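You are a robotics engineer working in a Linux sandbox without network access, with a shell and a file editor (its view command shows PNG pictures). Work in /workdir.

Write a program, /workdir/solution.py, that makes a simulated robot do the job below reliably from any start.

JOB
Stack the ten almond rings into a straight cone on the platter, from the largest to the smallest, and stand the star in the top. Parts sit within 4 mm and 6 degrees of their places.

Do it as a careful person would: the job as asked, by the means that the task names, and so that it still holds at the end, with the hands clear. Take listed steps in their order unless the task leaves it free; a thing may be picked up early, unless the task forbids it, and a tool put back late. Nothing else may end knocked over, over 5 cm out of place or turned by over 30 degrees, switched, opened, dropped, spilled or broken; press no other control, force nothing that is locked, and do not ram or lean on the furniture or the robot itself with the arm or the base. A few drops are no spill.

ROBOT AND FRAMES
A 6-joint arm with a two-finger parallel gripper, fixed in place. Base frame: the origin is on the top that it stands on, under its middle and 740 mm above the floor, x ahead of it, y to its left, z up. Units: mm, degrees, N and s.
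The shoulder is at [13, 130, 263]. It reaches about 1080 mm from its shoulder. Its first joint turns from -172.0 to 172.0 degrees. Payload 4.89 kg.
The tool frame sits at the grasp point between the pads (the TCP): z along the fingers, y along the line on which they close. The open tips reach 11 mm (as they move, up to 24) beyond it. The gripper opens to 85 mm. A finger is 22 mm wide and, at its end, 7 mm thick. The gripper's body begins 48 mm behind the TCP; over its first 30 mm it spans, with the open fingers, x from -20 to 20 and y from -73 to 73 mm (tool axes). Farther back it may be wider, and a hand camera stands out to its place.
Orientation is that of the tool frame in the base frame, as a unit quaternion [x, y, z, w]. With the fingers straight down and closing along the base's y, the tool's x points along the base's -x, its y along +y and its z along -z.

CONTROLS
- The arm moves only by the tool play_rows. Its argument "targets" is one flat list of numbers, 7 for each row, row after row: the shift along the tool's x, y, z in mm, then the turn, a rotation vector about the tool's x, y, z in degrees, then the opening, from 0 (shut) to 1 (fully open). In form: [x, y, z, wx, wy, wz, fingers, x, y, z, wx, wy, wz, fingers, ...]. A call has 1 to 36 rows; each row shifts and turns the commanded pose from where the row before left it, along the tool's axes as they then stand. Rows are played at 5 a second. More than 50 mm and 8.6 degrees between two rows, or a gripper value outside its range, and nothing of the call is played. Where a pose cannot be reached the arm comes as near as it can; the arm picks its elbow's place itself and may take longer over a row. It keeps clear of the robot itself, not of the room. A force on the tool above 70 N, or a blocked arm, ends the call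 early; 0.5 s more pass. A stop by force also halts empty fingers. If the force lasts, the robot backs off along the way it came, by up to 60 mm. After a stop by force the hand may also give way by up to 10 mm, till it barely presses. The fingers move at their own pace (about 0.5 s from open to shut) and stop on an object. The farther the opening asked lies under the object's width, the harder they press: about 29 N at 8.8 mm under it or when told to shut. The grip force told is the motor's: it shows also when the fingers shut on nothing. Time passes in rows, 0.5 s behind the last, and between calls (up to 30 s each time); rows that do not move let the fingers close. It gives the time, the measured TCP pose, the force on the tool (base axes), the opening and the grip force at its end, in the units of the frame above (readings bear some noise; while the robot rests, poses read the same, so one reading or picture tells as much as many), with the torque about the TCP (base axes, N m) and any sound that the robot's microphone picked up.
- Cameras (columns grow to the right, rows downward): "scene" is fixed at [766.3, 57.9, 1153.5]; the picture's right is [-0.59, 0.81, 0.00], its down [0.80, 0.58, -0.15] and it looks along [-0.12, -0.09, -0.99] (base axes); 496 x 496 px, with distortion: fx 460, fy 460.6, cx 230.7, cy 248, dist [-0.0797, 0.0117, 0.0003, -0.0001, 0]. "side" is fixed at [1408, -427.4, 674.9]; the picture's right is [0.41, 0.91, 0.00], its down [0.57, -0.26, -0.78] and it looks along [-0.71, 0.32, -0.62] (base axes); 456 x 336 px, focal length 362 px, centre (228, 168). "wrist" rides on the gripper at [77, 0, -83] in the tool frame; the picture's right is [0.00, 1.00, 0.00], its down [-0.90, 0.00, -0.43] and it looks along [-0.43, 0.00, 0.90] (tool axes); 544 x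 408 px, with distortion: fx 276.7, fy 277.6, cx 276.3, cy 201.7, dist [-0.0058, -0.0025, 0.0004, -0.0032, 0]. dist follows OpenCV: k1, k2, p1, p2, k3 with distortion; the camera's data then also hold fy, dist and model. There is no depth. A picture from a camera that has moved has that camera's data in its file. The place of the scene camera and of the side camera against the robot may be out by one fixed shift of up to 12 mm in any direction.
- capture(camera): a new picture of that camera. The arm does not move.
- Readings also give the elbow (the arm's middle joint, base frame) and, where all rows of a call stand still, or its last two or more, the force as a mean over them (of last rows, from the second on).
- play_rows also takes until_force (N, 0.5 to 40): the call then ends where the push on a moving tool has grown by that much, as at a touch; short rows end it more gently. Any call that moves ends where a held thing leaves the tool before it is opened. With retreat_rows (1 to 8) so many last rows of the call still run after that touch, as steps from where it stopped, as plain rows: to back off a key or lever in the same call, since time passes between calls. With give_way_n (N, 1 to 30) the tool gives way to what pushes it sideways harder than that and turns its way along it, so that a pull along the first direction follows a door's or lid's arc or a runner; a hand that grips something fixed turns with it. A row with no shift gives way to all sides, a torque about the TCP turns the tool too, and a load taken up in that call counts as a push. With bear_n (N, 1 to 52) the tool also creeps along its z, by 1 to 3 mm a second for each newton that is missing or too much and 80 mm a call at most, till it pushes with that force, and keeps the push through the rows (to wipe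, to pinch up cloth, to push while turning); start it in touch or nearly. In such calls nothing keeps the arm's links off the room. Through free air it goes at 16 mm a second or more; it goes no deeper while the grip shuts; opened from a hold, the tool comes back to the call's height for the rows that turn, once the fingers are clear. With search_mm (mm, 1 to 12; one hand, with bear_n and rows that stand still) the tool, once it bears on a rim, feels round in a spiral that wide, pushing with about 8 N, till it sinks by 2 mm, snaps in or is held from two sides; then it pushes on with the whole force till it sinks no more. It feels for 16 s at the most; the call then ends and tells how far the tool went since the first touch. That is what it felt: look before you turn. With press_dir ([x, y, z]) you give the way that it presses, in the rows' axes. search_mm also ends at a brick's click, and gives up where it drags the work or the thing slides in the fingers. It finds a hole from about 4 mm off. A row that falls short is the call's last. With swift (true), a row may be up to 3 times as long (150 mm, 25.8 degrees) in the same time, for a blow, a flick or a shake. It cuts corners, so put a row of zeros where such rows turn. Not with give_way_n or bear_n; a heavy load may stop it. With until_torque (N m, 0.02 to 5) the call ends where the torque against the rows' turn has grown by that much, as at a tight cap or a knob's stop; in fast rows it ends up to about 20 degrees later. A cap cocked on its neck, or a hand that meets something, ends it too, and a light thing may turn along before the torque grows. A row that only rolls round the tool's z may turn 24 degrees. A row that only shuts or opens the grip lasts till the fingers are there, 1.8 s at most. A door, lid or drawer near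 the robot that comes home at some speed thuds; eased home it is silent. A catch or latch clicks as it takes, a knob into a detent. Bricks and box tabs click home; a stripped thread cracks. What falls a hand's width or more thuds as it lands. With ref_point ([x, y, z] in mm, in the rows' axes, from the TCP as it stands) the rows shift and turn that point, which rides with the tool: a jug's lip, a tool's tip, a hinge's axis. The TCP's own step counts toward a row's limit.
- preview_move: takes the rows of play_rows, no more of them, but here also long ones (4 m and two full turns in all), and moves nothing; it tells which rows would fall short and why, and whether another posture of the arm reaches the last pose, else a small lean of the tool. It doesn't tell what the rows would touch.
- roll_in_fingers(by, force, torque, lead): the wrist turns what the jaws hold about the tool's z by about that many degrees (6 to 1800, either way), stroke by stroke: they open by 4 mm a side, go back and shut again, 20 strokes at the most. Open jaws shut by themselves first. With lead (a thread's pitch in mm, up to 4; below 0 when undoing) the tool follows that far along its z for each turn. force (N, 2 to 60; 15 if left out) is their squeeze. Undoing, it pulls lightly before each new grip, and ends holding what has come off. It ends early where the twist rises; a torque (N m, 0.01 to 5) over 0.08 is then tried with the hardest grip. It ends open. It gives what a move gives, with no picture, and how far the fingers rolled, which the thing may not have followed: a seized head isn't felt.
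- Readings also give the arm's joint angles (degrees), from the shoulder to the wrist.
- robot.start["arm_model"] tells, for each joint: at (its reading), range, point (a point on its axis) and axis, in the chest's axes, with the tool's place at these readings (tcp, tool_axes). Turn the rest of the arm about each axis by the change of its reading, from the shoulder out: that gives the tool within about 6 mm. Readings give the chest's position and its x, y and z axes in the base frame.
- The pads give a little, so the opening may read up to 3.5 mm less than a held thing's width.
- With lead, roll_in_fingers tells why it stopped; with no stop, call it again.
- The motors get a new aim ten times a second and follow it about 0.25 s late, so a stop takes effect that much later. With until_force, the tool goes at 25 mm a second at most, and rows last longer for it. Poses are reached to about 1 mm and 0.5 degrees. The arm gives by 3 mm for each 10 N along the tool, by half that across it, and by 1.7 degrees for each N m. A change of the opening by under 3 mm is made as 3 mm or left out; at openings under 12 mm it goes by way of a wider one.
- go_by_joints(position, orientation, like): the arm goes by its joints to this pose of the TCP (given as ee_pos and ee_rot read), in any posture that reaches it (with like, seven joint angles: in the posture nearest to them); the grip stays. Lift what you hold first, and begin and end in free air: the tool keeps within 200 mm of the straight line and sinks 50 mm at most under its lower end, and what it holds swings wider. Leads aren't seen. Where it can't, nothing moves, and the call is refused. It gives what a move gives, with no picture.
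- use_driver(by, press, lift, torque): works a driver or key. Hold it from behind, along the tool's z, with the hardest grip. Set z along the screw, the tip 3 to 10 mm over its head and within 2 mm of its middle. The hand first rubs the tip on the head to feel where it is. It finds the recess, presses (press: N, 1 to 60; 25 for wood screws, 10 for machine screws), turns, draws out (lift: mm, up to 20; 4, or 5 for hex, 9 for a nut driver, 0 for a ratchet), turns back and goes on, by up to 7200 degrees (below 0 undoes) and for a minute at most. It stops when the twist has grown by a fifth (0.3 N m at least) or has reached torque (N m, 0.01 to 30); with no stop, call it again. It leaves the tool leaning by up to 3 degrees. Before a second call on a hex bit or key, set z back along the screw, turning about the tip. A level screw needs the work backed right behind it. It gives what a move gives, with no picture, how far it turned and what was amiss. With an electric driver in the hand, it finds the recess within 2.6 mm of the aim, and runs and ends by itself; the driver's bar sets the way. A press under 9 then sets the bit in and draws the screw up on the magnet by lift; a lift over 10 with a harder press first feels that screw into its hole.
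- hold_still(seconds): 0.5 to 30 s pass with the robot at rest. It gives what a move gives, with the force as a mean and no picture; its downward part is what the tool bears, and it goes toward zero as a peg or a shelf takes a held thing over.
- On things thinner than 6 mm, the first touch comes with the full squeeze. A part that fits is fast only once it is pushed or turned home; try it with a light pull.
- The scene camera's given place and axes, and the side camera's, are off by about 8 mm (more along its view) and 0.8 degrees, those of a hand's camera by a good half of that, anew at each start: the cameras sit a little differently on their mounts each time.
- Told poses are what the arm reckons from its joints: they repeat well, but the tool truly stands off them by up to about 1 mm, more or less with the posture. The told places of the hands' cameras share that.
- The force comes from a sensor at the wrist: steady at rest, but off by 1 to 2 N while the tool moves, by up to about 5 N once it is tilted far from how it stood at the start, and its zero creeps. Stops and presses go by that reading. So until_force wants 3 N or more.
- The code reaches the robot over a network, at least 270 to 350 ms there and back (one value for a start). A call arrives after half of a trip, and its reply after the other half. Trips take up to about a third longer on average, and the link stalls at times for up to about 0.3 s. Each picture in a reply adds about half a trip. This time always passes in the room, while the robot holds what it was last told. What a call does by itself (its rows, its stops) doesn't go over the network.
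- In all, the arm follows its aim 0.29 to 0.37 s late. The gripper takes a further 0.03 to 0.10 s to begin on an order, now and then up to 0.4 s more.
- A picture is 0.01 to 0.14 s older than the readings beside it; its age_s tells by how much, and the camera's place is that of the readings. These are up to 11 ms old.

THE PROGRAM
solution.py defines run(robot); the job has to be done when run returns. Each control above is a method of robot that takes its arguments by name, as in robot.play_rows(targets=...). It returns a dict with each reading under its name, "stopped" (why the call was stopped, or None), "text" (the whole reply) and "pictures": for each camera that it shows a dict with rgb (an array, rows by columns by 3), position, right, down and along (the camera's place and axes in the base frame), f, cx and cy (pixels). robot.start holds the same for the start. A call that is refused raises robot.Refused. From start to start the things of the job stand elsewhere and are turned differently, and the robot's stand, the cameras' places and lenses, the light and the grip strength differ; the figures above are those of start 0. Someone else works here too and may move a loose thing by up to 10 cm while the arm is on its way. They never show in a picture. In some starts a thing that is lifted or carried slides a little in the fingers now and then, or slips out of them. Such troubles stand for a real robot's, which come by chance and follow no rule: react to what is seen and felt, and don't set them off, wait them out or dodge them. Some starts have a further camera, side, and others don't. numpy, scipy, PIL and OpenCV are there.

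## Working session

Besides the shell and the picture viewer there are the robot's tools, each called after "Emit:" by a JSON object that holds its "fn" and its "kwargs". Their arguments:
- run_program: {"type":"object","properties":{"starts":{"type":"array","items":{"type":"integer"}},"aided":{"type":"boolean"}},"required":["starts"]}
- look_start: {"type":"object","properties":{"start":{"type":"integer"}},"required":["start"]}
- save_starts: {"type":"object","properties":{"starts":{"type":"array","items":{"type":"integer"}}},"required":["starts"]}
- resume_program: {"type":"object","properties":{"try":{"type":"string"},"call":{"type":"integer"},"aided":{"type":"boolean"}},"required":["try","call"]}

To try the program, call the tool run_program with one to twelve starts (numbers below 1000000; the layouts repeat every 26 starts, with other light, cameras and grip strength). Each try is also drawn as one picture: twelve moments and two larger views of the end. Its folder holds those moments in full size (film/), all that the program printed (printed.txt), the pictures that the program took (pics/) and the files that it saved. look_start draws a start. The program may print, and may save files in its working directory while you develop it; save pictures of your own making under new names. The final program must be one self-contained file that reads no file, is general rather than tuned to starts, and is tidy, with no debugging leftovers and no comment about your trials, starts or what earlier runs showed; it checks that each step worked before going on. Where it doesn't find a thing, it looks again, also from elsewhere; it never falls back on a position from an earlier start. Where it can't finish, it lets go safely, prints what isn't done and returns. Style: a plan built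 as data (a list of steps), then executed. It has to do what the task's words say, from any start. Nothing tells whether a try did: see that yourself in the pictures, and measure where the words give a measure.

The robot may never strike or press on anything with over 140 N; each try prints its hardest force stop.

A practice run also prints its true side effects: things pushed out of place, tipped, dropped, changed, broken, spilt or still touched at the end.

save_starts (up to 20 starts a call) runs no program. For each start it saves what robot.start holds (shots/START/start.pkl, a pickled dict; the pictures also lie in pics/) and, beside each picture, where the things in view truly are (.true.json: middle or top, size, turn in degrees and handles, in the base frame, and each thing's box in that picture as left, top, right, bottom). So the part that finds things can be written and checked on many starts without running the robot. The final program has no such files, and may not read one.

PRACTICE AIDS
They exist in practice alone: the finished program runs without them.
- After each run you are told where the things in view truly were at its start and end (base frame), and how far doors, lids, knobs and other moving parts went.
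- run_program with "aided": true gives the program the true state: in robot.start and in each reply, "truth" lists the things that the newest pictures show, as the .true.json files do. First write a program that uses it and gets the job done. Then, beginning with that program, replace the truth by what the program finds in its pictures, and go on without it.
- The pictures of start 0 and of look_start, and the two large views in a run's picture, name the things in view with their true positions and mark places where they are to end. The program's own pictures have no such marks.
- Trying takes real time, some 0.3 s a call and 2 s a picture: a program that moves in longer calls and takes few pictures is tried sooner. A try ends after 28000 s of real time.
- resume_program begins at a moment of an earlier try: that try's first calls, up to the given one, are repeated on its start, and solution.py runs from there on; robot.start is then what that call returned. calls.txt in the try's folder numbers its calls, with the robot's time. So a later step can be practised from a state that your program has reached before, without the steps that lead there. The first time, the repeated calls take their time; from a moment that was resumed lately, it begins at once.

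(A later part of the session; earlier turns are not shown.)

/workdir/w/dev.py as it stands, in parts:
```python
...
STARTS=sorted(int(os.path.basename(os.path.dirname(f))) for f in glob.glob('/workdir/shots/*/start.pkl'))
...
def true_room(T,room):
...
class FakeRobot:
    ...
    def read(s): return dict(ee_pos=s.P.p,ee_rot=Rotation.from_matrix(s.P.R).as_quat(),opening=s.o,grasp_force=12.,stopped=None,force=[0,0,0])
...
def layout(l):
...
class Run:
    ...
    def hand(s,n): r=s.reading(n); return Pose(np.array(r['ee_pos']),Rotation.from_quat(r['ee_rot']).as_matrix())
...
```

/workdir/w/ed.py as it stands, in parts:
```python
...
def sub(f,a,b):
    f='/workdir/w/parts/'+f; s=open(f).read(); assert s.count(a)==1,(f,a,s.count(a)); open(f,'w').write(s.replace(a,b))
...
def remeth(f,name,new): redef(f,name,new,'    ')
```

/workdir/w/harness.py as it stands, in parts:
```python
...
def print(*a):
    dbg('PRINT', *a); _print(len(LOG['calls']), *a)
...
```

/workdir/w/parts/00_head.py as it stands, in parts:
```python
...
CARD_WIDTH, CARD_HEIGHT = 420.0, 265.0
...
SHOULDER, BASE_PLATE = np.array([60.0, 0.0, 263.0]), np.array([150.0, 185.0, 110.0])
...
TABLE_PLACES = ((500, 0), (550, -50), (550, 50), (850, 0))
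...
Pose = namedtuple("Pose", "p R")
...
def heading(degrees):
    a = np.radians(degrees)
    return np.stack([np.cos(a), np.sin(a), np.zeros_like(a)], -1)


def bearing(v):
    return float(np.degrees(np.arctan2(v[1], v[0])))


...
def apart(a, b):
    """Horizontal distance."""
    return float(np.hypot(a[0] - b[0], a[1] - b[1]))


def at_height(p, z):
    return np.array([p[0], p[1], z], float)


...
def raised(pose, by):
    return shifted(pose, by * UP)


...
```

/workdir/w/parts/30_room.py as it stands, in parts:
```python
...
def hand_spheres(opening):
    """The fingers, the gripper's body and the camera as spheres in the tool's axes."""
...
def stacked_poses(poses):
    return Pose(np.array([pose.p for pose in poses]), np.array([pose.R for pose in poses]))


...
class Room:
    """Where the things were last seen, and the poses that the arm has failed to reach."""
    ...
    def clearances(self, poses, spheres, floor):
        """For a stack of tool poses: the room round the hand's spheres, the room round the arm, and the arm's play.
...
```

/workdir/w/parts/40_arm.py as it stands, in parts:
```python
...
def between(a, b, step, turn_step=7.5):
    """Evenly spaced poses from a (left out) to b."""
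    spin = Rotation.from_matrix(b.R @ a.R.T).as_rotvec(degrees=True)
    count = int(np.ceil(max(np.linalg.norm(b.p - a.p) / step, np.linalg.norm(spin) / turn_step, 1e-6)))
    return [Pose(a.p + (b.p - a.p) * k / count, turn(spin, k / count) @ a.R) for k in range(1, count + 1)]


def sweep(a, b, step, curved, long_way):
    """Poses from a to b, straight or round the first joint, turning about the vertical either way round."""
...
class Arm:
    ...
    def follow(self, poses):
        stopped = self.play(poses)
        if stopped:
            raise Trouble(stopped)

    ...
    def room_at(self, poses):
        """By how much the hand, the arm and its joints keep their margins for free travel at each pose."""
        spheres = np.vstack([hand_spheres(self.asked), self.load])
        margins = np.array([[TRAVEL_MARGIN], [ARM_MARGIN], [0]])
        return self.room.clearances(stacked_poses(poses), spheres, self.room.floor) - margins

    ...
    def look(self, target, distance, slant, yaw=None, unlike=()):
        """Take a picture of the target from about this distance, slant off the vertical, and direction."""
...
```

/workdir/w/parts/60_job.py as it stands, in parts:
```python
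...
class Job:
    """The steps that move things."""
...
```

Emit:
{"fn": "run_program", "kwargs": {"starts": [328,341,342,347,345], "aided": true}}

```text
start 328: the program ran to its end; ended at 1298 s after 639 calls; force stops 0; side effects: none; picture: runs/034_start328/film.png
truly, at the start (base frame, mm): red rimmed platter middle [561.0, -123.0, 7.0], turned 136.0 degrees; almond ring middle [760.0, -407.0, 10.0], turned 135.0 degrees; almond ring middle [268.0, 98.0, 10.0], turned 168.0 degrees; almond ring middle [488.0, 87.0, 10.0], turned -155.0 degrees; almond ring middle [642.0, -303.0, 10.0], turned -114.0 degrees; almond ring middle [366.0, -25.0, 10.0], turned -81.0 degrees; almond ring middle [810.0, -144.0, 10.0], turned 101.0 degrees; almond ring middle [387.0, 178.0, 10.0], turned -7.0 degrees; almond ring middle [957.0, -281.0, 10.0], turned 17.0 degrees; almond ring middle [760.0, -407.0, 10.0], turned 71.0 degrees; almond ring middle [268.0, 98.0, 10.0], turned 104.0 degrees; star topper middle [334.0, 277.0, 33.0], turned 72.0 degrees; leaflet middle [361.0, -341.0, 133.0], turned 141.0 degrees; lined cookie sheet middle [764.0, -304.0, 7.0], turned 135.0 degrees
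truly, at the end (base frame, mm): red rimmed platter middle [561.0, -123.0, 7.0], turned 136.0 degrees; almond ring middle [562.0, -124.0, 14.0], turned 151.0 degrees; almond ring middle [563.0, -124.0, 27.0], turned -177.0 degrees; almond ring middle [562.0, -124.0, 40.0], turned 160.0 degrees; almond ring middle [562.0, -124.0, 53.0], turned -100.0 degrees; almond ring middle [562.0, -124.0, 66.0], turned -81.0 degrees; almond ring middle [562.0, -123.0, 79.0], turned 88.0 degrees; almond ring middle [563.0, -124.0, 92.0], turned -68.0 degrees; almond ring middle [561.0, -123.0, 105.0], turned 14.0 degrees; almond ring middle [562.0, -123.0, 118.0], turned 104.0 degrees; almond ring middle [562.0, -123.0, 131.0], turned 104.0 degrees; star topper middle [562.0, -123.0, 159.0], turned 30.0 degrees; leaflet middle [361.0, -341.0, 133.0], turned 141.0 degrees; lined cookie sheet middle [371.0, 92.0, 7.0], turned 131.0 degrees
0 SABOTAGE [82]
70 stack the 132 mm ring: it has swung in the fingers
100 stack the 132 mm ring: stopped in row 5: the held thing left the tool; the commanded pose is now the measured one
160 stack the 122 mm ring: the fingers found nothing
477 check that the cone is straight: the 82 mm ring had left its place
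639 The cone is stacked and the star stands in its top.

start 341: the program ran to its end; ended at 1087 s after 578 calls; force stops 0; side effects: none; picture: runs/034_start341/film.png
truly, at the start (base frame, mm): red rimmed platter middle [526.0, -8.0, 7.0], turned 40.0 degrees; almond ring middle [760.0, -265.0, 10.0], turned 135.0 degrees; almond ring middle [257.0, 209.0, 10.0], turned 175.0 degrees; almond ring middle [477.0, 227.0, 10.0], turned -148.0 degrees; almond ring middle [642.0, -161.0, 10.0], turned -114.0 degrees; almond ring middle [370.0, 101.0, 10.0], turned -74.0 degrees; almond ring middle [795.0, -61.0, 10.0], turned 169.0 degrees; almond ring middle [365.0, 304.0, 10.0], turned 0.0 degrees; almond ring middle [943.0, -99.0, 9.0], turned 104.0 degrees; almond ring middle [760.0, -265.0, 10.0], turned 71.0 degrees; almond ring middle [257.0, 209.0, 10.0], turned 111.0 degrees; star topper middle [390.0, 453.0, 33.0], turned -45.0 degrees; lined cookie sheet middle [360.0, 217.0, 7.0], turned 138.0 degrees; leaflet middle [384.0, -222.0, 133.0], turned 136.0 degrees; lined cookie sheet middle [764.0, -163.0, 7.0], turned 135.0 degrees
truly, at the end (base frame, mm): red rimmed platter middle [526.0, -9.0, 7.0], turned 40.0 degrees; almond ring middle [526.0, -9.0, 14.0], turned 150.0 degrees; almond ring middle [528.0, -8.0, 27.0], turned -154.0 degrees; almond ring middle [528.0, -10.0, 40.0], turned -177.0 degrees; almond ring middle [528.0, -10.0, 53.0], turned -99.0 degrees; almond ring middle [527.0, -9.0, 66.0], turned -119.0 degrees; almond ring middle [526.0, -10.0, 79.0], turned -175.0 degrees; almond ring middle [526.0, -9.0, 92.0], turned -76.0 degrees; almond ring middle [526.0, -9.0, 105.0], turned 75.0 degrees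; almond ring middle [527.0, -9.0, 118.0], turned -15.0 degrees; almond ring middle [528.0, -9.0, 131.0], turned 83.0 degrees; star topper middle [527.0, -9.0, 159.0], turned -135.0 degrees; leaflet middle [384.0, -222.0, 133.0], turned 136.0 degrees; lined cookie sheet middle [360.0, 217.0, 7.0], turned 138.0 degrees
0 SABOTAGE [92]
236 stack the 52 mm ring: a finger came down on something
407 check that the cone is straight: the 92 mm ring had left its place
578 The cone is stacked and the star stands in its top.

start 342: the program ran to its end; ended at 35 s after 9 calls; force stops 0; side effects: none; picture: runs/034_start342/film.png
truly, at the start (base frame, mm): red rimmed platter middle [402.0, -374.0, 7.0], turned 2.0 degrees; almond ring middle [400.0, -725.0, 10.0], turned 90.0 degrees; almond ring middle [391.0, -29.0, 10.0], turned 132.0 degrees; almond ring middle [564.0, -167.0, 10.0], turned 169.0 degrees; almond ring middle [390.0, -568.0, 10.0], turned -159.0 degrees; almond ring middle [400.0, -186.0, 10.0], turned -117.0 degrees; almond ring middle [605.0, -589.0, 10.0], turned 105.0 degrees; almond ring middle [535.0, -34.0, 10.0], turned -43.0 degrees; almond ring middle [550.0, -817.0, 9.0], turned 41.0 degrees; almond ring middle [536.0, -695.0, 10.0], turned -177.0 degrees; almond ring middle [391.0, -29.0, 10.0], turned 68.0 degrees; star topper middle [587.0, 58.0, 37.0], turned -150.0 degrees; leaflet middle [164.0, -356.0, 133.0], turned 87.0 degrees; sweet bun middle [-257.0, -409.0, 286.0]; chocolate cookie middle [-244.0, -429.0, 119.0], turned 84.0 degrees; sweet bun middle [-272.0, -283.0, 284.0]
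truly, at the end (base frame, mm): red rimmed platter middle [402.0, -374.0, 7.0], turned 2.0 degrees; almond ring middle [400.0, -725.0, 10.0], turned 90.0 degrees; almond ring middle [391.0, -29.0, 10.0], turned 132.0 degrees; almond ring middle [564.0, -167.0, 10.0], turned 169.0 degrees; almond ring middle [390.0, -568.0, 10.0], turned -159.0 degrees; almond ring middle [400.0, -186.0, 10.0], turned -117.0 degrees; almond ring middle [605.0, -589.0, 10.0], turned 105.0 degrees; almond ring middle [535.0, -34.0, 10.0], turned -43.0 degrees; almond ring middle [550.0, -817.0, 9.0], turned 41.0 degrees; almond ring middle [536.0, -695.0, 10.0], turned -177.0 degrees; almond ring middle [391.0, -29.0, 10.0], turned 68.0 degrees; star topper middle [587.0, 58.0, 37.0], turned -150.0 degrees
0 SABOTAGE [92]
1 find the platter: the platter is not to be seen
2 find the platter: the platter is not to be seen
3 find the platter: the platter is not to be seen
4 find the platter: the platter is not to be seen
5 find the platter: the platter is not to be seen
6 find the platter: the platter is not to be seen
7 find the platter: the platter is not to be seen
8 find the platter: the platter is not to be seen
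9 Not done: find the platter; find the card and the table; calibrate the hand camera; find the loose parts; stack the 142 mm ring; stack the 132 mm ring; stack the 122 mm ring; stack the 112 mm ring; check that the cone is straight; stack the 102 mm ring; stack the 92 mm ring; stack the 82 mm ring; check that the cone is straight; stack the 72 mm ring; stack the 62 mm ring; stack the 52 mm ring; check that the cone is straight; stand the star in the top; check that the cone is straight; take the hand clear

start 347: the program ran to its end; ended at 1552 s after 801 calls; force stops 0; side effects: none; picture: runs/034_start347/film.png
truly, at the start (base frame, mm): red rimmed platter middle [605.0, -11.0, 7.0], turned 45.0 degrees; almond ring middle [336.0, -230.0, 10.0], turned 45.0 degrees; almond ring middle [819.0, 263.0, 10.0], turned 81.0 degrees; almond ring middle [822.0, 42.0, 10.0], turned 118.0 degrees; almond ring middle [440.0, -112.0, 10.0], turned 156.0 degrees; almond ring middle [703.0, 157.0, 10.0], turned -168.0 degrees; almond ring middle [506.0, -323.0, 10.0], turned -140.0 degrees; almond ring middle [907.0, 149.0, 10.0], turned -94.0 degrees; almond ring middle [458.0, -441.0, 10.0], turned -16.0 degrees; almond ring middle [336.0, -230.0, 10.0], turned -19.0 degrees; almond ring middle [819.0, 263.0, 10.0], turned 17.0 degrees; star topper middle [989.0, 220.0, 33.0], turned 133.0 degrees; leaflet middle [468.0, 220.0, 133.0], turned 43.0 degrees; lined cookie sheet middle [820.0, 159.0, 7.0], turned 44.0 degrees; lined cookie sheet middle [438.0, -233.0, 7.0], turned 45.0 degrees
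truly, at the end (base frame, mm): red rimmed platter middle [605.0, -11.0, 7.0], turned 45.0 degrees; almond ring middle [605.0, -12.0, 14.0], turned 58.0 degrees; almond ring middle [605.0, -10.0, 27.0], turned 67.0 degrees; almond ring middle [604.0, -11.0, 40.0], turned 102.0 degrees; almond ring middle [605.0, -11.0, 53.0], turned -175.0 degrees; almond ring middle [606.0, -11.0, 66.0], turned 162.0 degrees; almond ring middle [604.0, -10.0, 79.0], turned 100.0 degrees; almond ring middle [606.0, -10.0, 92.0], turned -126.0 degrees; almond ring middle [605.0, -10.0, 105.0], turned 41.0 degrees; almond ring middle [605.0, -10.0, 118.0], turned -19.0 degrees; almond ring middle [604.0, -10.0, 131.0], turned 46.0 degrees; star topper middle [605.0, -10.0, 159.0], turned 134.0 degrees; leaflet middle [468.0, 220.0, 133.0], turned 43.0 degrees; lined cookie sheet middle [438.0, -233.0, 7.0], turned 45.0 degrees
0 SABOTAGE [132]
171 stack the 92 mm ring: stopped in row 5: the held thing left the tool; the commanded pose is now the measured one
202 stack the 92 mm ring: stopped in row 9: the held thing left the tool; the commanded pose is now the measured one
538 check that the cone is straight: the 132 mm ring had left its place
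801 The cone is stacked and the star stands in its top.

start 345: the program ran to its end; ended at 1113 s after 556 calls; force stops 0; side effects: none; picture: runs/034_start345/film.png
truly, at the start (base frame, mm): red rimmed platter middle [506.0, -32.0, 7.0], turned 135.0 degrees; almond ring middle [716.0, -310.0, 10.0], turned 135.0 degrees; almond ring middle [238.0, 192.0, 10.0], turned 172.0 degrees; almond ring middle [458.0, 196.0, 10.0], turned -151.0 degrees; almond ring middle [621.0, -166.0, 10.0], turned 125.0 degrees; almond ring middle [344.0, 77.0, 10.0], turned -77.0 degrees; almond ring middle [770.0, -59.0, 10.0], turned 86.0 degrees; almond ring middle [351.0, 280.0, 10.0], turned -3.0 degrees; almond ring middle [877.0, -152.0, 10.0], turned -139.0 degrees; almond ring middle [716.0, -310.0, 10.0], turned 71.0 degrees; almond ring middle [238.0, 192.0, 10.0], turned 108.0 degrees; star topper middle [296.0, 376.0, 33.0], turned 156.0 degrees; leaflet middle [325.0, -212.0, 133.0], turned 135.0 degrees; lined cookie sheet middle [720.0, -207.0, 7.0], turned 135.0 degrees; lined cookie sheet middle [342.0, 193.0, 7.0], turned 135.0 degrees
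truly, at the end (base frame, mm): red rimmed platter middle [506.0, -32.0, 7.0], turned 135.0 degrees; almond ring middle [506.0, -33.0, 14.0], turned 150.0 degrees; almond ring middle [506.0, -32.0, 27.0], turned 52.0 degrees; almond ring middle [506.0, -32.0, 40.0], turned 164.0 degrees; almond ring middle [507.0, -33.0, 53.0], turned 140.0 degrees; almond ring middle [507.0, -34.0, 66.0], turned -91.0 degrees; almond ring middle [506.0, -33.0, 79.0], turned 30.0 degrees; almond ring middle [505.0, -32.0, 92.0], turned -62.0 degrees; almond ring middle [506.0, -32.0, 105.0], turned 149.0 degrees; almond ring middle [506.0, -32.0, 118.0], turned 102.0 degrees; almond ring middle [506.0, -31.0, 131.0], turned 1.0 degrees; star topper middle [507.0, -32.0, 159.0], turned -150.0 degrees; leaflet middle [325.0, -212.0, 133.0], turned 135.0 degrees; lined cookie sheet middle [342.0, 193.0, 7.0], turned 135.0 degrees
0 SABOTAGE [92]
385 check that the cone is straight: the 92 mm ring had left its place
556 The cone is stacked and the star stands in its top.
```

```bash
cd /workdir/w && python3 - <<'E'
exec(open('/workdir/w/dev.py').read())
r=Run('/workdir/runs/034_start342')
print({k:r.L['start'][k] for k in ('ee_pos','ee_rot','opening')}, r.L['start'].get('joint angles'))
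for n in (1,2,9): print(r.calls[n-1][2]['ee_pos'],r.calls[n-1][2]['joint angles'],r.calls[n-1][2]['stopped'])
fr=FakeRobot(); fr.P=r.hand(1); fr.start=fr.read(); job=Job(fr); print(job.arm.room_at([r.hand(0),r.hand(1),r.hand(9)]))
# all start poses known
import collections
P=[]
for s in STARTS:
    S=pickle.load(open(f'/workdir/shots/{s}/start.pkl','rb')); P.append((s%26,s,np.round(S['ee_pos']),np.round(S['ee_rot'],2)))
for d in glob.glob('/workdir/runs/03*'):
    try: S=pickle.load(open(d+'/log.pkl','rb'))['start']; s=int(d.split('start')[1]); P.append((s%26,s,np.round(S['ee_pos']),np.round(S['ee_rot'],2)))
    except Exception: pass
for l in (0,4,9,12):
    for p in sorted((p for p in P if p[0]==l),key=lambda p:p[1]): print(p)
E
awk '$1>=226 && $1<=330' ../runs/034_start341/dbg.txt | grep -v " plat \| low \| grip " | cut -c1-130 | sed 's/ t0.0//g; s/ v1.00//g'
```

```text
{'ee_pos': [83.9, -529.3, 325.2], 'ee_rot': [-0.001, 1.0, 0.0, -0.001], 'opening': 85.3} [-102.0, 5.3, 0.0, 102.4, 107.6, 90.1, -102.1]
[83.9, -529.1, 400.5] [-102.0, 3.1, 0.0, 93.5, 96.7, 90.1, -102.1] None
[83.7, -529.3, 425.4] [-102.0, 2.8, 0.0, 90.1, 93.0, 90.1, -102.1] None
[84.1, -529.1, 599.6] [-102.0, 7.2, 0.0, 59.2, 66.4, 90.1, -102.1] None
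[[-301.94 -301.73 -301.66]
 [-297.21 -296.73 -296.93]
 [   3.95    3.89    4.02]]
(0, 0, array([484., 296., 310.]), array([0., 1., 0., 0.]))
(0, 26, array([ 605., -160.,  242.]), array([0., 1., 0., 0.]))
(0, 312, array([ 450., -430.,  256.]), array([0., 1., 0., 0.]))
(4, 4, array([ 295., -323.,  308.]), array([0., 1., 0., 0.]))
(4, 30, array([474., -50., 251.]), array([-0.,  1.,  0., -0.]))
(4, 316, array([ 491., -151.,  317.]), array([-0.,  1., -0.,  0.]))
(4, 342, array([  84., -529.,  325.]), array([-0.,  1.,  0., -0.]))
(9, 9, array([558., 199., 263.]), array([0., 1., 0., 0.]))
(9, 35, array([589.,  20., 308.]), array([ 0.,  1., -0.,  0.]))
(9, 321, array([ 440., -168.,  275.]), array([0., 1., 0., 0.]))
(9, 347, array([567.,  73., 282.]), array([0., 1., 0., 0.]))
(12, 12, array([ 432., -352.,  263.]), array([0., 1., 0., 0.]))
(12, 90, array([307., 238., 275.]), array([ 0.,  1.,  0., -0.]))
(12, 116, array([554.,  -7., 250.]), array([0., 1., 0., 0.]))
(12, 142, array([ 364., -447.,  336.]), array([ 0.,  1., -0.,  0.]))
(12, 168, array([454.,  -0., 319.]), array([0., 1., 0., 0.]))
(12, 194, array([ 408., -373.,  310.]), array([ 0.,  1., -0.,  0.]))
(12, 220, array([609.,  48., 320.]), array([-0.,  1., -0.,  0.]))
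(12, 246, array([386., 301., 346.]), array([0., 1., 0., 0.]))
(12, 272, array([ 286., -338.,  237.]), array([-0.,  1., -0.,  0.]))
(12, 298, array([ 590., -243.,  263.]), array([ 0.,  1.,  0., -0.]))
(12, 324, array([ 469., -298.,  275.]), array([0., 1., 0., 0.]))
(12, 324, array([ 469., -298.,  275.]), array([0., 1., 0., 0.]))
(12, 350, array([422., 234., 333.]), array([0., 1., 0., 0.]))
(12, 376, array([ 587., -167.,  340.]), array([0., 1., 0., 0.]))
(12, 402, array([ 597., -181.,  246.]), array([0., 1., 0., 0.]))
227 check <[526.4 -9.8 118.5] s1.00> 0.8
229 flatring <[257.1 209.0 11.4] t1.1 s0.89>
229 meas 52 [257.1 209.0 11.4] t1.1
232 hover <[257.1 209.1 10.1] t1.9 s0.89> <[257.1 209.1 10.1] t1.9 s0.89>
232 grasp [258.0 209.6 27.3] 4 52
236 PRINT stack the 52 mm ring: a finger came down on something
239 flatring <[289.1 159.6 11.2] t0.3 s0.90>
247 askew <[289.5 159.5 9.9] t0.9 s0.79 v0.92> <[289.2 159.4 11.0] t0.8 s0.76>
247 meas 52 [289.2 159.4 11.0] t0.8
253 cone <[526.5 -9.0 0.49] s0.72> <[526.5 -9.6 16.0] s0.66> <[527.6 -9.2 27.9] s0.88> <[527.8 -1
255 check <[526.4 -9.3 118.5] s1.00> 0.4
257 flatring <[289.4 159.4 10.7] t1.0 s0.89>
257 meas 52 [289.4 159.4 10.7] t1.0
260 hover <[289.3 159.0 10.4] t1.4 s0.87> <[289.3 159.0 10.4] t1.4 s0.87>
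260 grasp [290.2 159.7 27.5] 5 52
268 inhand [428.4 61.3 179.1] t0.4 <[428.1 61.0 179.6] t0.5 s0.93 v0.82>
272 down -0.3 [0.40 -1.0 1.8] [526.6 -9.1 131.2] t0.2
276 check <[526.8 -9.5 131.5] s1.00> 0.7
282 cone <[526.3 -9.0 0.27] s0.71> <[526.2 -9.6 15.8] s0.68> <[527.3 -9.3 27.6] s0.88> <[527.5 -1
288 star <[390.2 453.0 -0.16] t0.3 s0.96>
288 meas topper [390.2 453.0 -0.16] t0.3
291 hover <[390.2 453.1 -0.03] t0.4 s1.00> <[390.2 453.1 -0.03] t0.4 s0.95>
291 grasp [390.2 452.9 35.8] 0 34.0
297 inhand [495.9 97.8 173.8] t0.2 <[495.7 96.4 174.7] t4.0 s1.00 v0.44>
301 down -0.3 [0.80 -0.20 1.3] [526.9 -9.9 125.7] t0.2
309 star <[527.1 -9.9 126.4] t0.4 s0.95>
309 crown [526.8 -9.6 126.0] [527.1 -9.9 126.4] t0.4
311 grasp [526.8 -9.9 162.3] 0 34.0
315 aside [761.0 -265.5 4.0] t0.4 [760.7 -265.6 40.0] t179.6
324 check <[526.7 -9.0 131.5] s1.00> 0.2
326 grasp [526.7 -9.0 147.7] 0 52
```

```bash
cd /workdir/w && python3 - <<'E'
exec(open('ed.py').read())
remeth('60_job.py','rise','''
    def rise(self):
        """Lift the hand above all that stands on the table, and swing it round to the robot's front."""
        pose = self.arm.pose
        high = raised(pose, max(CARD_HEIGHT + 135 - pose.p[2], 0))
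        front = Pose(at_height(SHOULDER + apart(pose.p, SHOULDER) * heading(0), high.p[2]), pose.R)
        self.arm.follow(between(pose, high, 45.0) + sweep(high, front, 45.0, curved=True, long_way=False))
''')
E
cat > t76.py <<'E'
exec(open('/workdir/w/dev.py').read())
P={}
for s in STARTS:
    S=pickle.load(open(f'/workdir/shots/{s}/start.pkl','rb')); P[s]=S
for d in glob.glob('/workdir/runs/0[23]*'):
    try: P[int(d.split('start')[1])]=pickle.load(open(d+'/log.pkl','rb'))['start']
    except Exception: pass
A=np.array([[s%26,apart(S['ee_pos'],SHOULDER),bearing(S['ee_pos']-SHOULDER),S['ee_pos'][2],abs(S['ee_rot'][1])] for s,S in P.items()])
print(len(A),A.min(0),A.max(0)); 
for nm,m in (('4',A[:,0]==4),('9,12',np.isin(A[:,0],(9,12))),('rest',~np.isin(A[:,0],(4,9,12)))): print(nm,A[m].min(0),A[m].max(0))
bad=0
for rad in range(300,760,50):
    for b in (-100,-60,0,60,100):
        fr=FakeRobot(SHOULDER*[1,1,0]+rad*heading(b)+[0,0,250]); job=Job(fr); job.arm.picture=lambda:None; job.rise(); ok=[]
        for reach,way in TABLE_PLACES:
            place=SHOULDER*[1,1,0]+reach*heading(way)
            try: job.arm.look(place,600,10,way); ok.append(1)
            except NoWay: ok.append(0)
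        if not all(ok): print(rad,b,ok)
E
python3 t76.py; ./build.sh
```

```text
117 [  0.   342.86 -87.41 236.4    1.  ] [ 25.   602.89  45.86 346.     1.  ]
4 [  4.   399.3  -87.41 244.5    1.  ] [  4.   529.84  -6.83 325.2    1.  ]
9,12 [  9.   342.86 -56.22 236.8    1.  ] [ 12.   583.49  44.01 346.     1.  ]
rest [  0.   372.62 -55.7  236.4    1.  ] [ 25.   602.89  45.86 344.8    1.  ]
1697 solution.py
```

Emit:
{"fn": "save_starts", "kwargs": {"starts": [368,394,420,446,472,498,524,550,576,602,628,654]}}

```text
shots/368: start.pkl, pics/000_scene.true.json, pics/000_wrist.true.json, pics/000_side.true.json
shots/394: start.pkl, pics/000_scene.true.json, pics/000_wrist.true.json, pics/000_side.true.json
shots/420: start.pkl, pics/000_scene.true.json, pics/000_wrist.true.json, pics/000_side.true.json
shots/446: start.pkl, pics/000_scene.true.json, pics/000_wrist.true.json, pics/000_side.true.json
shots/472: start.pkl, pics/000_scene.true.json, pics/000_wrist.true.json, pics/000_side.true.json
shots/498: start.pkl, pics/000_scene.true.json, pics/000_wrist.true.json, pics/000_side.true.json
shots/524: start.pkl, pics/000_scene.true.json, pics/000_wrist.true.json, pics/000_side.true.json
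shots/550: start.pkl, pics/000_scene.true.json, pics/000_wrist.true.json, pics/000_side.true.json
shots/576: start.pkl, pics/000_scene.true.json, pics/000_wrist.true.json, pics/000_side.true.json
shots/602: start.pkl, pics/000_scene.true.json, pics/000_wrist.true.json, pics/000_side.true.json
shots/628: start.pkl, pics/000_scene.true.json, pics/000_wrist.true.json, pics/000_side.true.json
shots/654: start.pkl, pics/000_scene.true.json, pics/000_wrist.true.json, pics/000_side.true.json
```

```bash
cd /workdir/w && cat > t77.py <<'E'
exec(open('/workdir/w/dev.py').read())
P={}
for s in STARTS: P[s]=pickle.load(open(f'/workdir/shots/{s}/start.pkl','rb'))
for d in glob.glob('/workdir/runs/0[23]*'):
    try: P[int(d.split('start')[1])]=pickle.load(open(d+'/log.pkl','rb'))['start']
    except Exception: pass
rooms={}
for l in range(26):
    rooms[l]=Room(); true_room(layout(l),rooms[l])
J=np.array([S['joint angles'] for S in P.values()]); print(J.min(0),J.max(0))
out=[]
for s,S in P.items():
    fr=FakeRobot(S['ee_pos']); job=Job(fr); path=[job.arm.pose]; job.arm.follow=path.extend; job.rise()
    c=rooms[s%26].clearances(stacked_poses(path),hand_spheres(85),0.)
    out.append((c[:2].min(),s,s%26,np.round(S['ee_pos']),c[:,0].round(),c.min(1).round()))
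for o in sorted(out,key=lambda o:o[0])[:10]: print(o[1:])
for o in out:
    if o[2]==4: print(o[1:])
E
python3 t77.py
```

```text
[-104.5  -20.5    0.    91.5  103.6   89.9 -104.5] [ 31.1  17.8   0.  131.9 122.3  90.1  31. ]
(336, 24, array([ 375., -326.,  297.]), array([ 24., -47., 159.]), array([ 24., -47., 149.]))
(23, 23, array([ 367., -428.,  273.]), array([ 47.,  -9., 136.]), array([ 47.,  -9., 136.]))
(158, 2, array([ 476., -296.,  256.]), array([ -2., 118., 206.]), array([ -2., 118., 182.]))
(90, 12, array([307., 238., 275.]), array([ 3., 81., 83.]), array([ 3., 58., 67.]))
(312, 0, array([ 450., -430.,  256.]), array([  4., 128., 167.]), array([  4., 128., 167.]))
(272, 12, array([ 286., -338.,  237.]), array([209., 125., 110.]), array([209.,   6., 110.]))
(524, 4, array([  78., -468.,  268.]), array([ 9., 37., -6.]), array([ 9., 37., -6.]))
(321, 9, array([ 440., -168.,  275.]), array([244.,  47., 147.]), array([215.,  10., 127.]))
(113, 9, array([ 434., -182.,  261.]), array([234.,  59., 151.]), array([216.,  10., 127.]))
(2, 2, array([ 361., -262.,  271.]), array([ 20.,  82., 138.]), array([ 20.,  82., 117.]))
(4, 4, array([ 295., -323.,  308.]), array([139., 143., 118.]), array([139., 102., 117.]))
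(30, 4, array([474., -50., 251.]), array([201., 129., 155.]), array([201., 105., 128.]))
(368, 4, array([ 605., -115.,  254.]), array([210., 213., 231.]), array([210., 185., 207.]))
(394, 4, array([ 210., -477.,  342.]), array([114., 113.,  60.]), array([114., 113.,  60.]))
(420, 4, array([ 553., -213.,  248.]), array([221., 193., 222.]), array([221., 166., 196.]))
(446, 4, array([ 257., -451.,  282.]), array([ 99., 126.,  83.]), array([ 99., 126.,  83.]))
(472, 4, array([633., -26., 331.]), array([255., 213., 224.]), array([255., 204., 217.]))
(498, 4, array([455., -18., 296.]), array([244., 111., 128.]), array([244., 102., 115.]))
(524, 4, array([  78., -468.,  268.]), array([ 9., 37., -6.]), array([ 9., 37., -6.]))
(550, 4, array([ 579., -108.,  263.]), array([213., 194., 215.]), array([213., 167., 193.]))
(576, 4, array([ 134., -569.,  318.]), array([48., 76., 28.]), array([48., 76., 28.]))
(602, 4, array([433.,   8., 323.]), array([277., 101., 109.]), array([277., 101., 101.]))
(628, 4, array([ 555., -199.,  262.]), array([234., 188., 217.]), array([234., 165., 195.]))
(654, 4, array([ 441., -100.,  255.]), array([223., 132., 139.]), array([223., 102., 114.]))
(316, 4, array([ 491., -151.,  317.]), array([289., 141., 162.]), array([289., 120., 151.]))
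(342, 4, array([  84., -529.,  325.]), array([50., 38.,  4.]), array([50., 38.,  4.]))
(108, 4, array([ 528., -170.,  244.]), array([217., 173., 202.]), array([217., 145., 174.]))
(82, 4, array([ 322., -356.,  266.]), array([131., 148., 127.]), array([131., 113., 127.]))
```

```bash
cd /workdir/w && python3 - <<'E'
exec(open('ed.py').read())
sub('60_job.py',"""        front = Pose(at_height(SHOULDER + apart(pose.p, SHOULDER) * heading(0), high.p[2]), pose.R)
""","""        front = Pose(at_height(SHOULDER + 550 * heading(0), high.p[2]), pose.R)
""")
E
python3 t77.py | head -11; python3 t76.py | tail -3; python3 ksim.py 0 4 9 12; ./build.sh
```

```text
[-104.5  -20.5    0.    91.5  103.6   89.9 -104.5] [ 31.1  17.8   0.  131.9 122.3  90.1  31. ]
(336, 24, array([ 375., -326.,  297.]), array([ 24., -47., 159.]), array([ 24., -47., 149.]))
(23, 23, array([ 367., -428.,  273.]), array([ 47.,  -9., 136.]), array([ 47.,  -9., 136.]))
(158, 2, array([ 476., -296.,  256.]), array([ -2., 118., 206.]), array([ -2., 118., 182.]))
(90, 12, array([307., 238., 275.]), array([ 3., 81., 83.]), array([ 3., 36., 67.]))
(312, 0, array([ 450., -430.,  256.]), array([  4., 128., 167.]), array([  4., 128., 167.]))
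(524, 4, array([  78., -468.,  268.]), array([ 9., 37., -6.]), array([ 9., 37., -6.]))
(321, 9, array([ 440., -168.,  275.]), array([244.,  47., 147.]), array([244.,  16., 127.]))
(2, 2, array([ 361., -262.,  271.]), array([ 20.,  82., 138.]), array([ 20.,  82., 117.]))
(113, 9, array([ 434., -182.,  261.]), array([234.,  59., 151.]), array([234.,  20., 127.]))
(318, 6, array([ 411., -489.,  263.]), array([ 21.,  23., 143.]), array([ 21.,  23., 143.]))
4 [  4.   373.08 -87.86 244.5    1.  ] [  4.   574.15   1.21 341.9    1.  ]
9,12 [  9.   342.86 -56.22 236.8    1.  ] [ 12.   583.49  44.01 346.     1.  ]
rest [  0.   372.62 -55.7  236.4    1.  ] [ 25.   602.89  45.86 344.8    1.  ]
0 c-50>-20 c150>-20 c30>+40 132/15 72a/15 52a/20 rows 1051 6s
4 c-50>-20 c20>+60 c140>-20 c150>+120 c30>-100 c-30>-40 c-150>+20 72a/10 rows 1123 6s
9 c150>-20 c30>+19 toppera/30 rows 1023 6s
12 c150>-20 c30>+20 fetch [ 336. -230.   20.] toppera/40 rows 1136 9s
1697 solution.py
```

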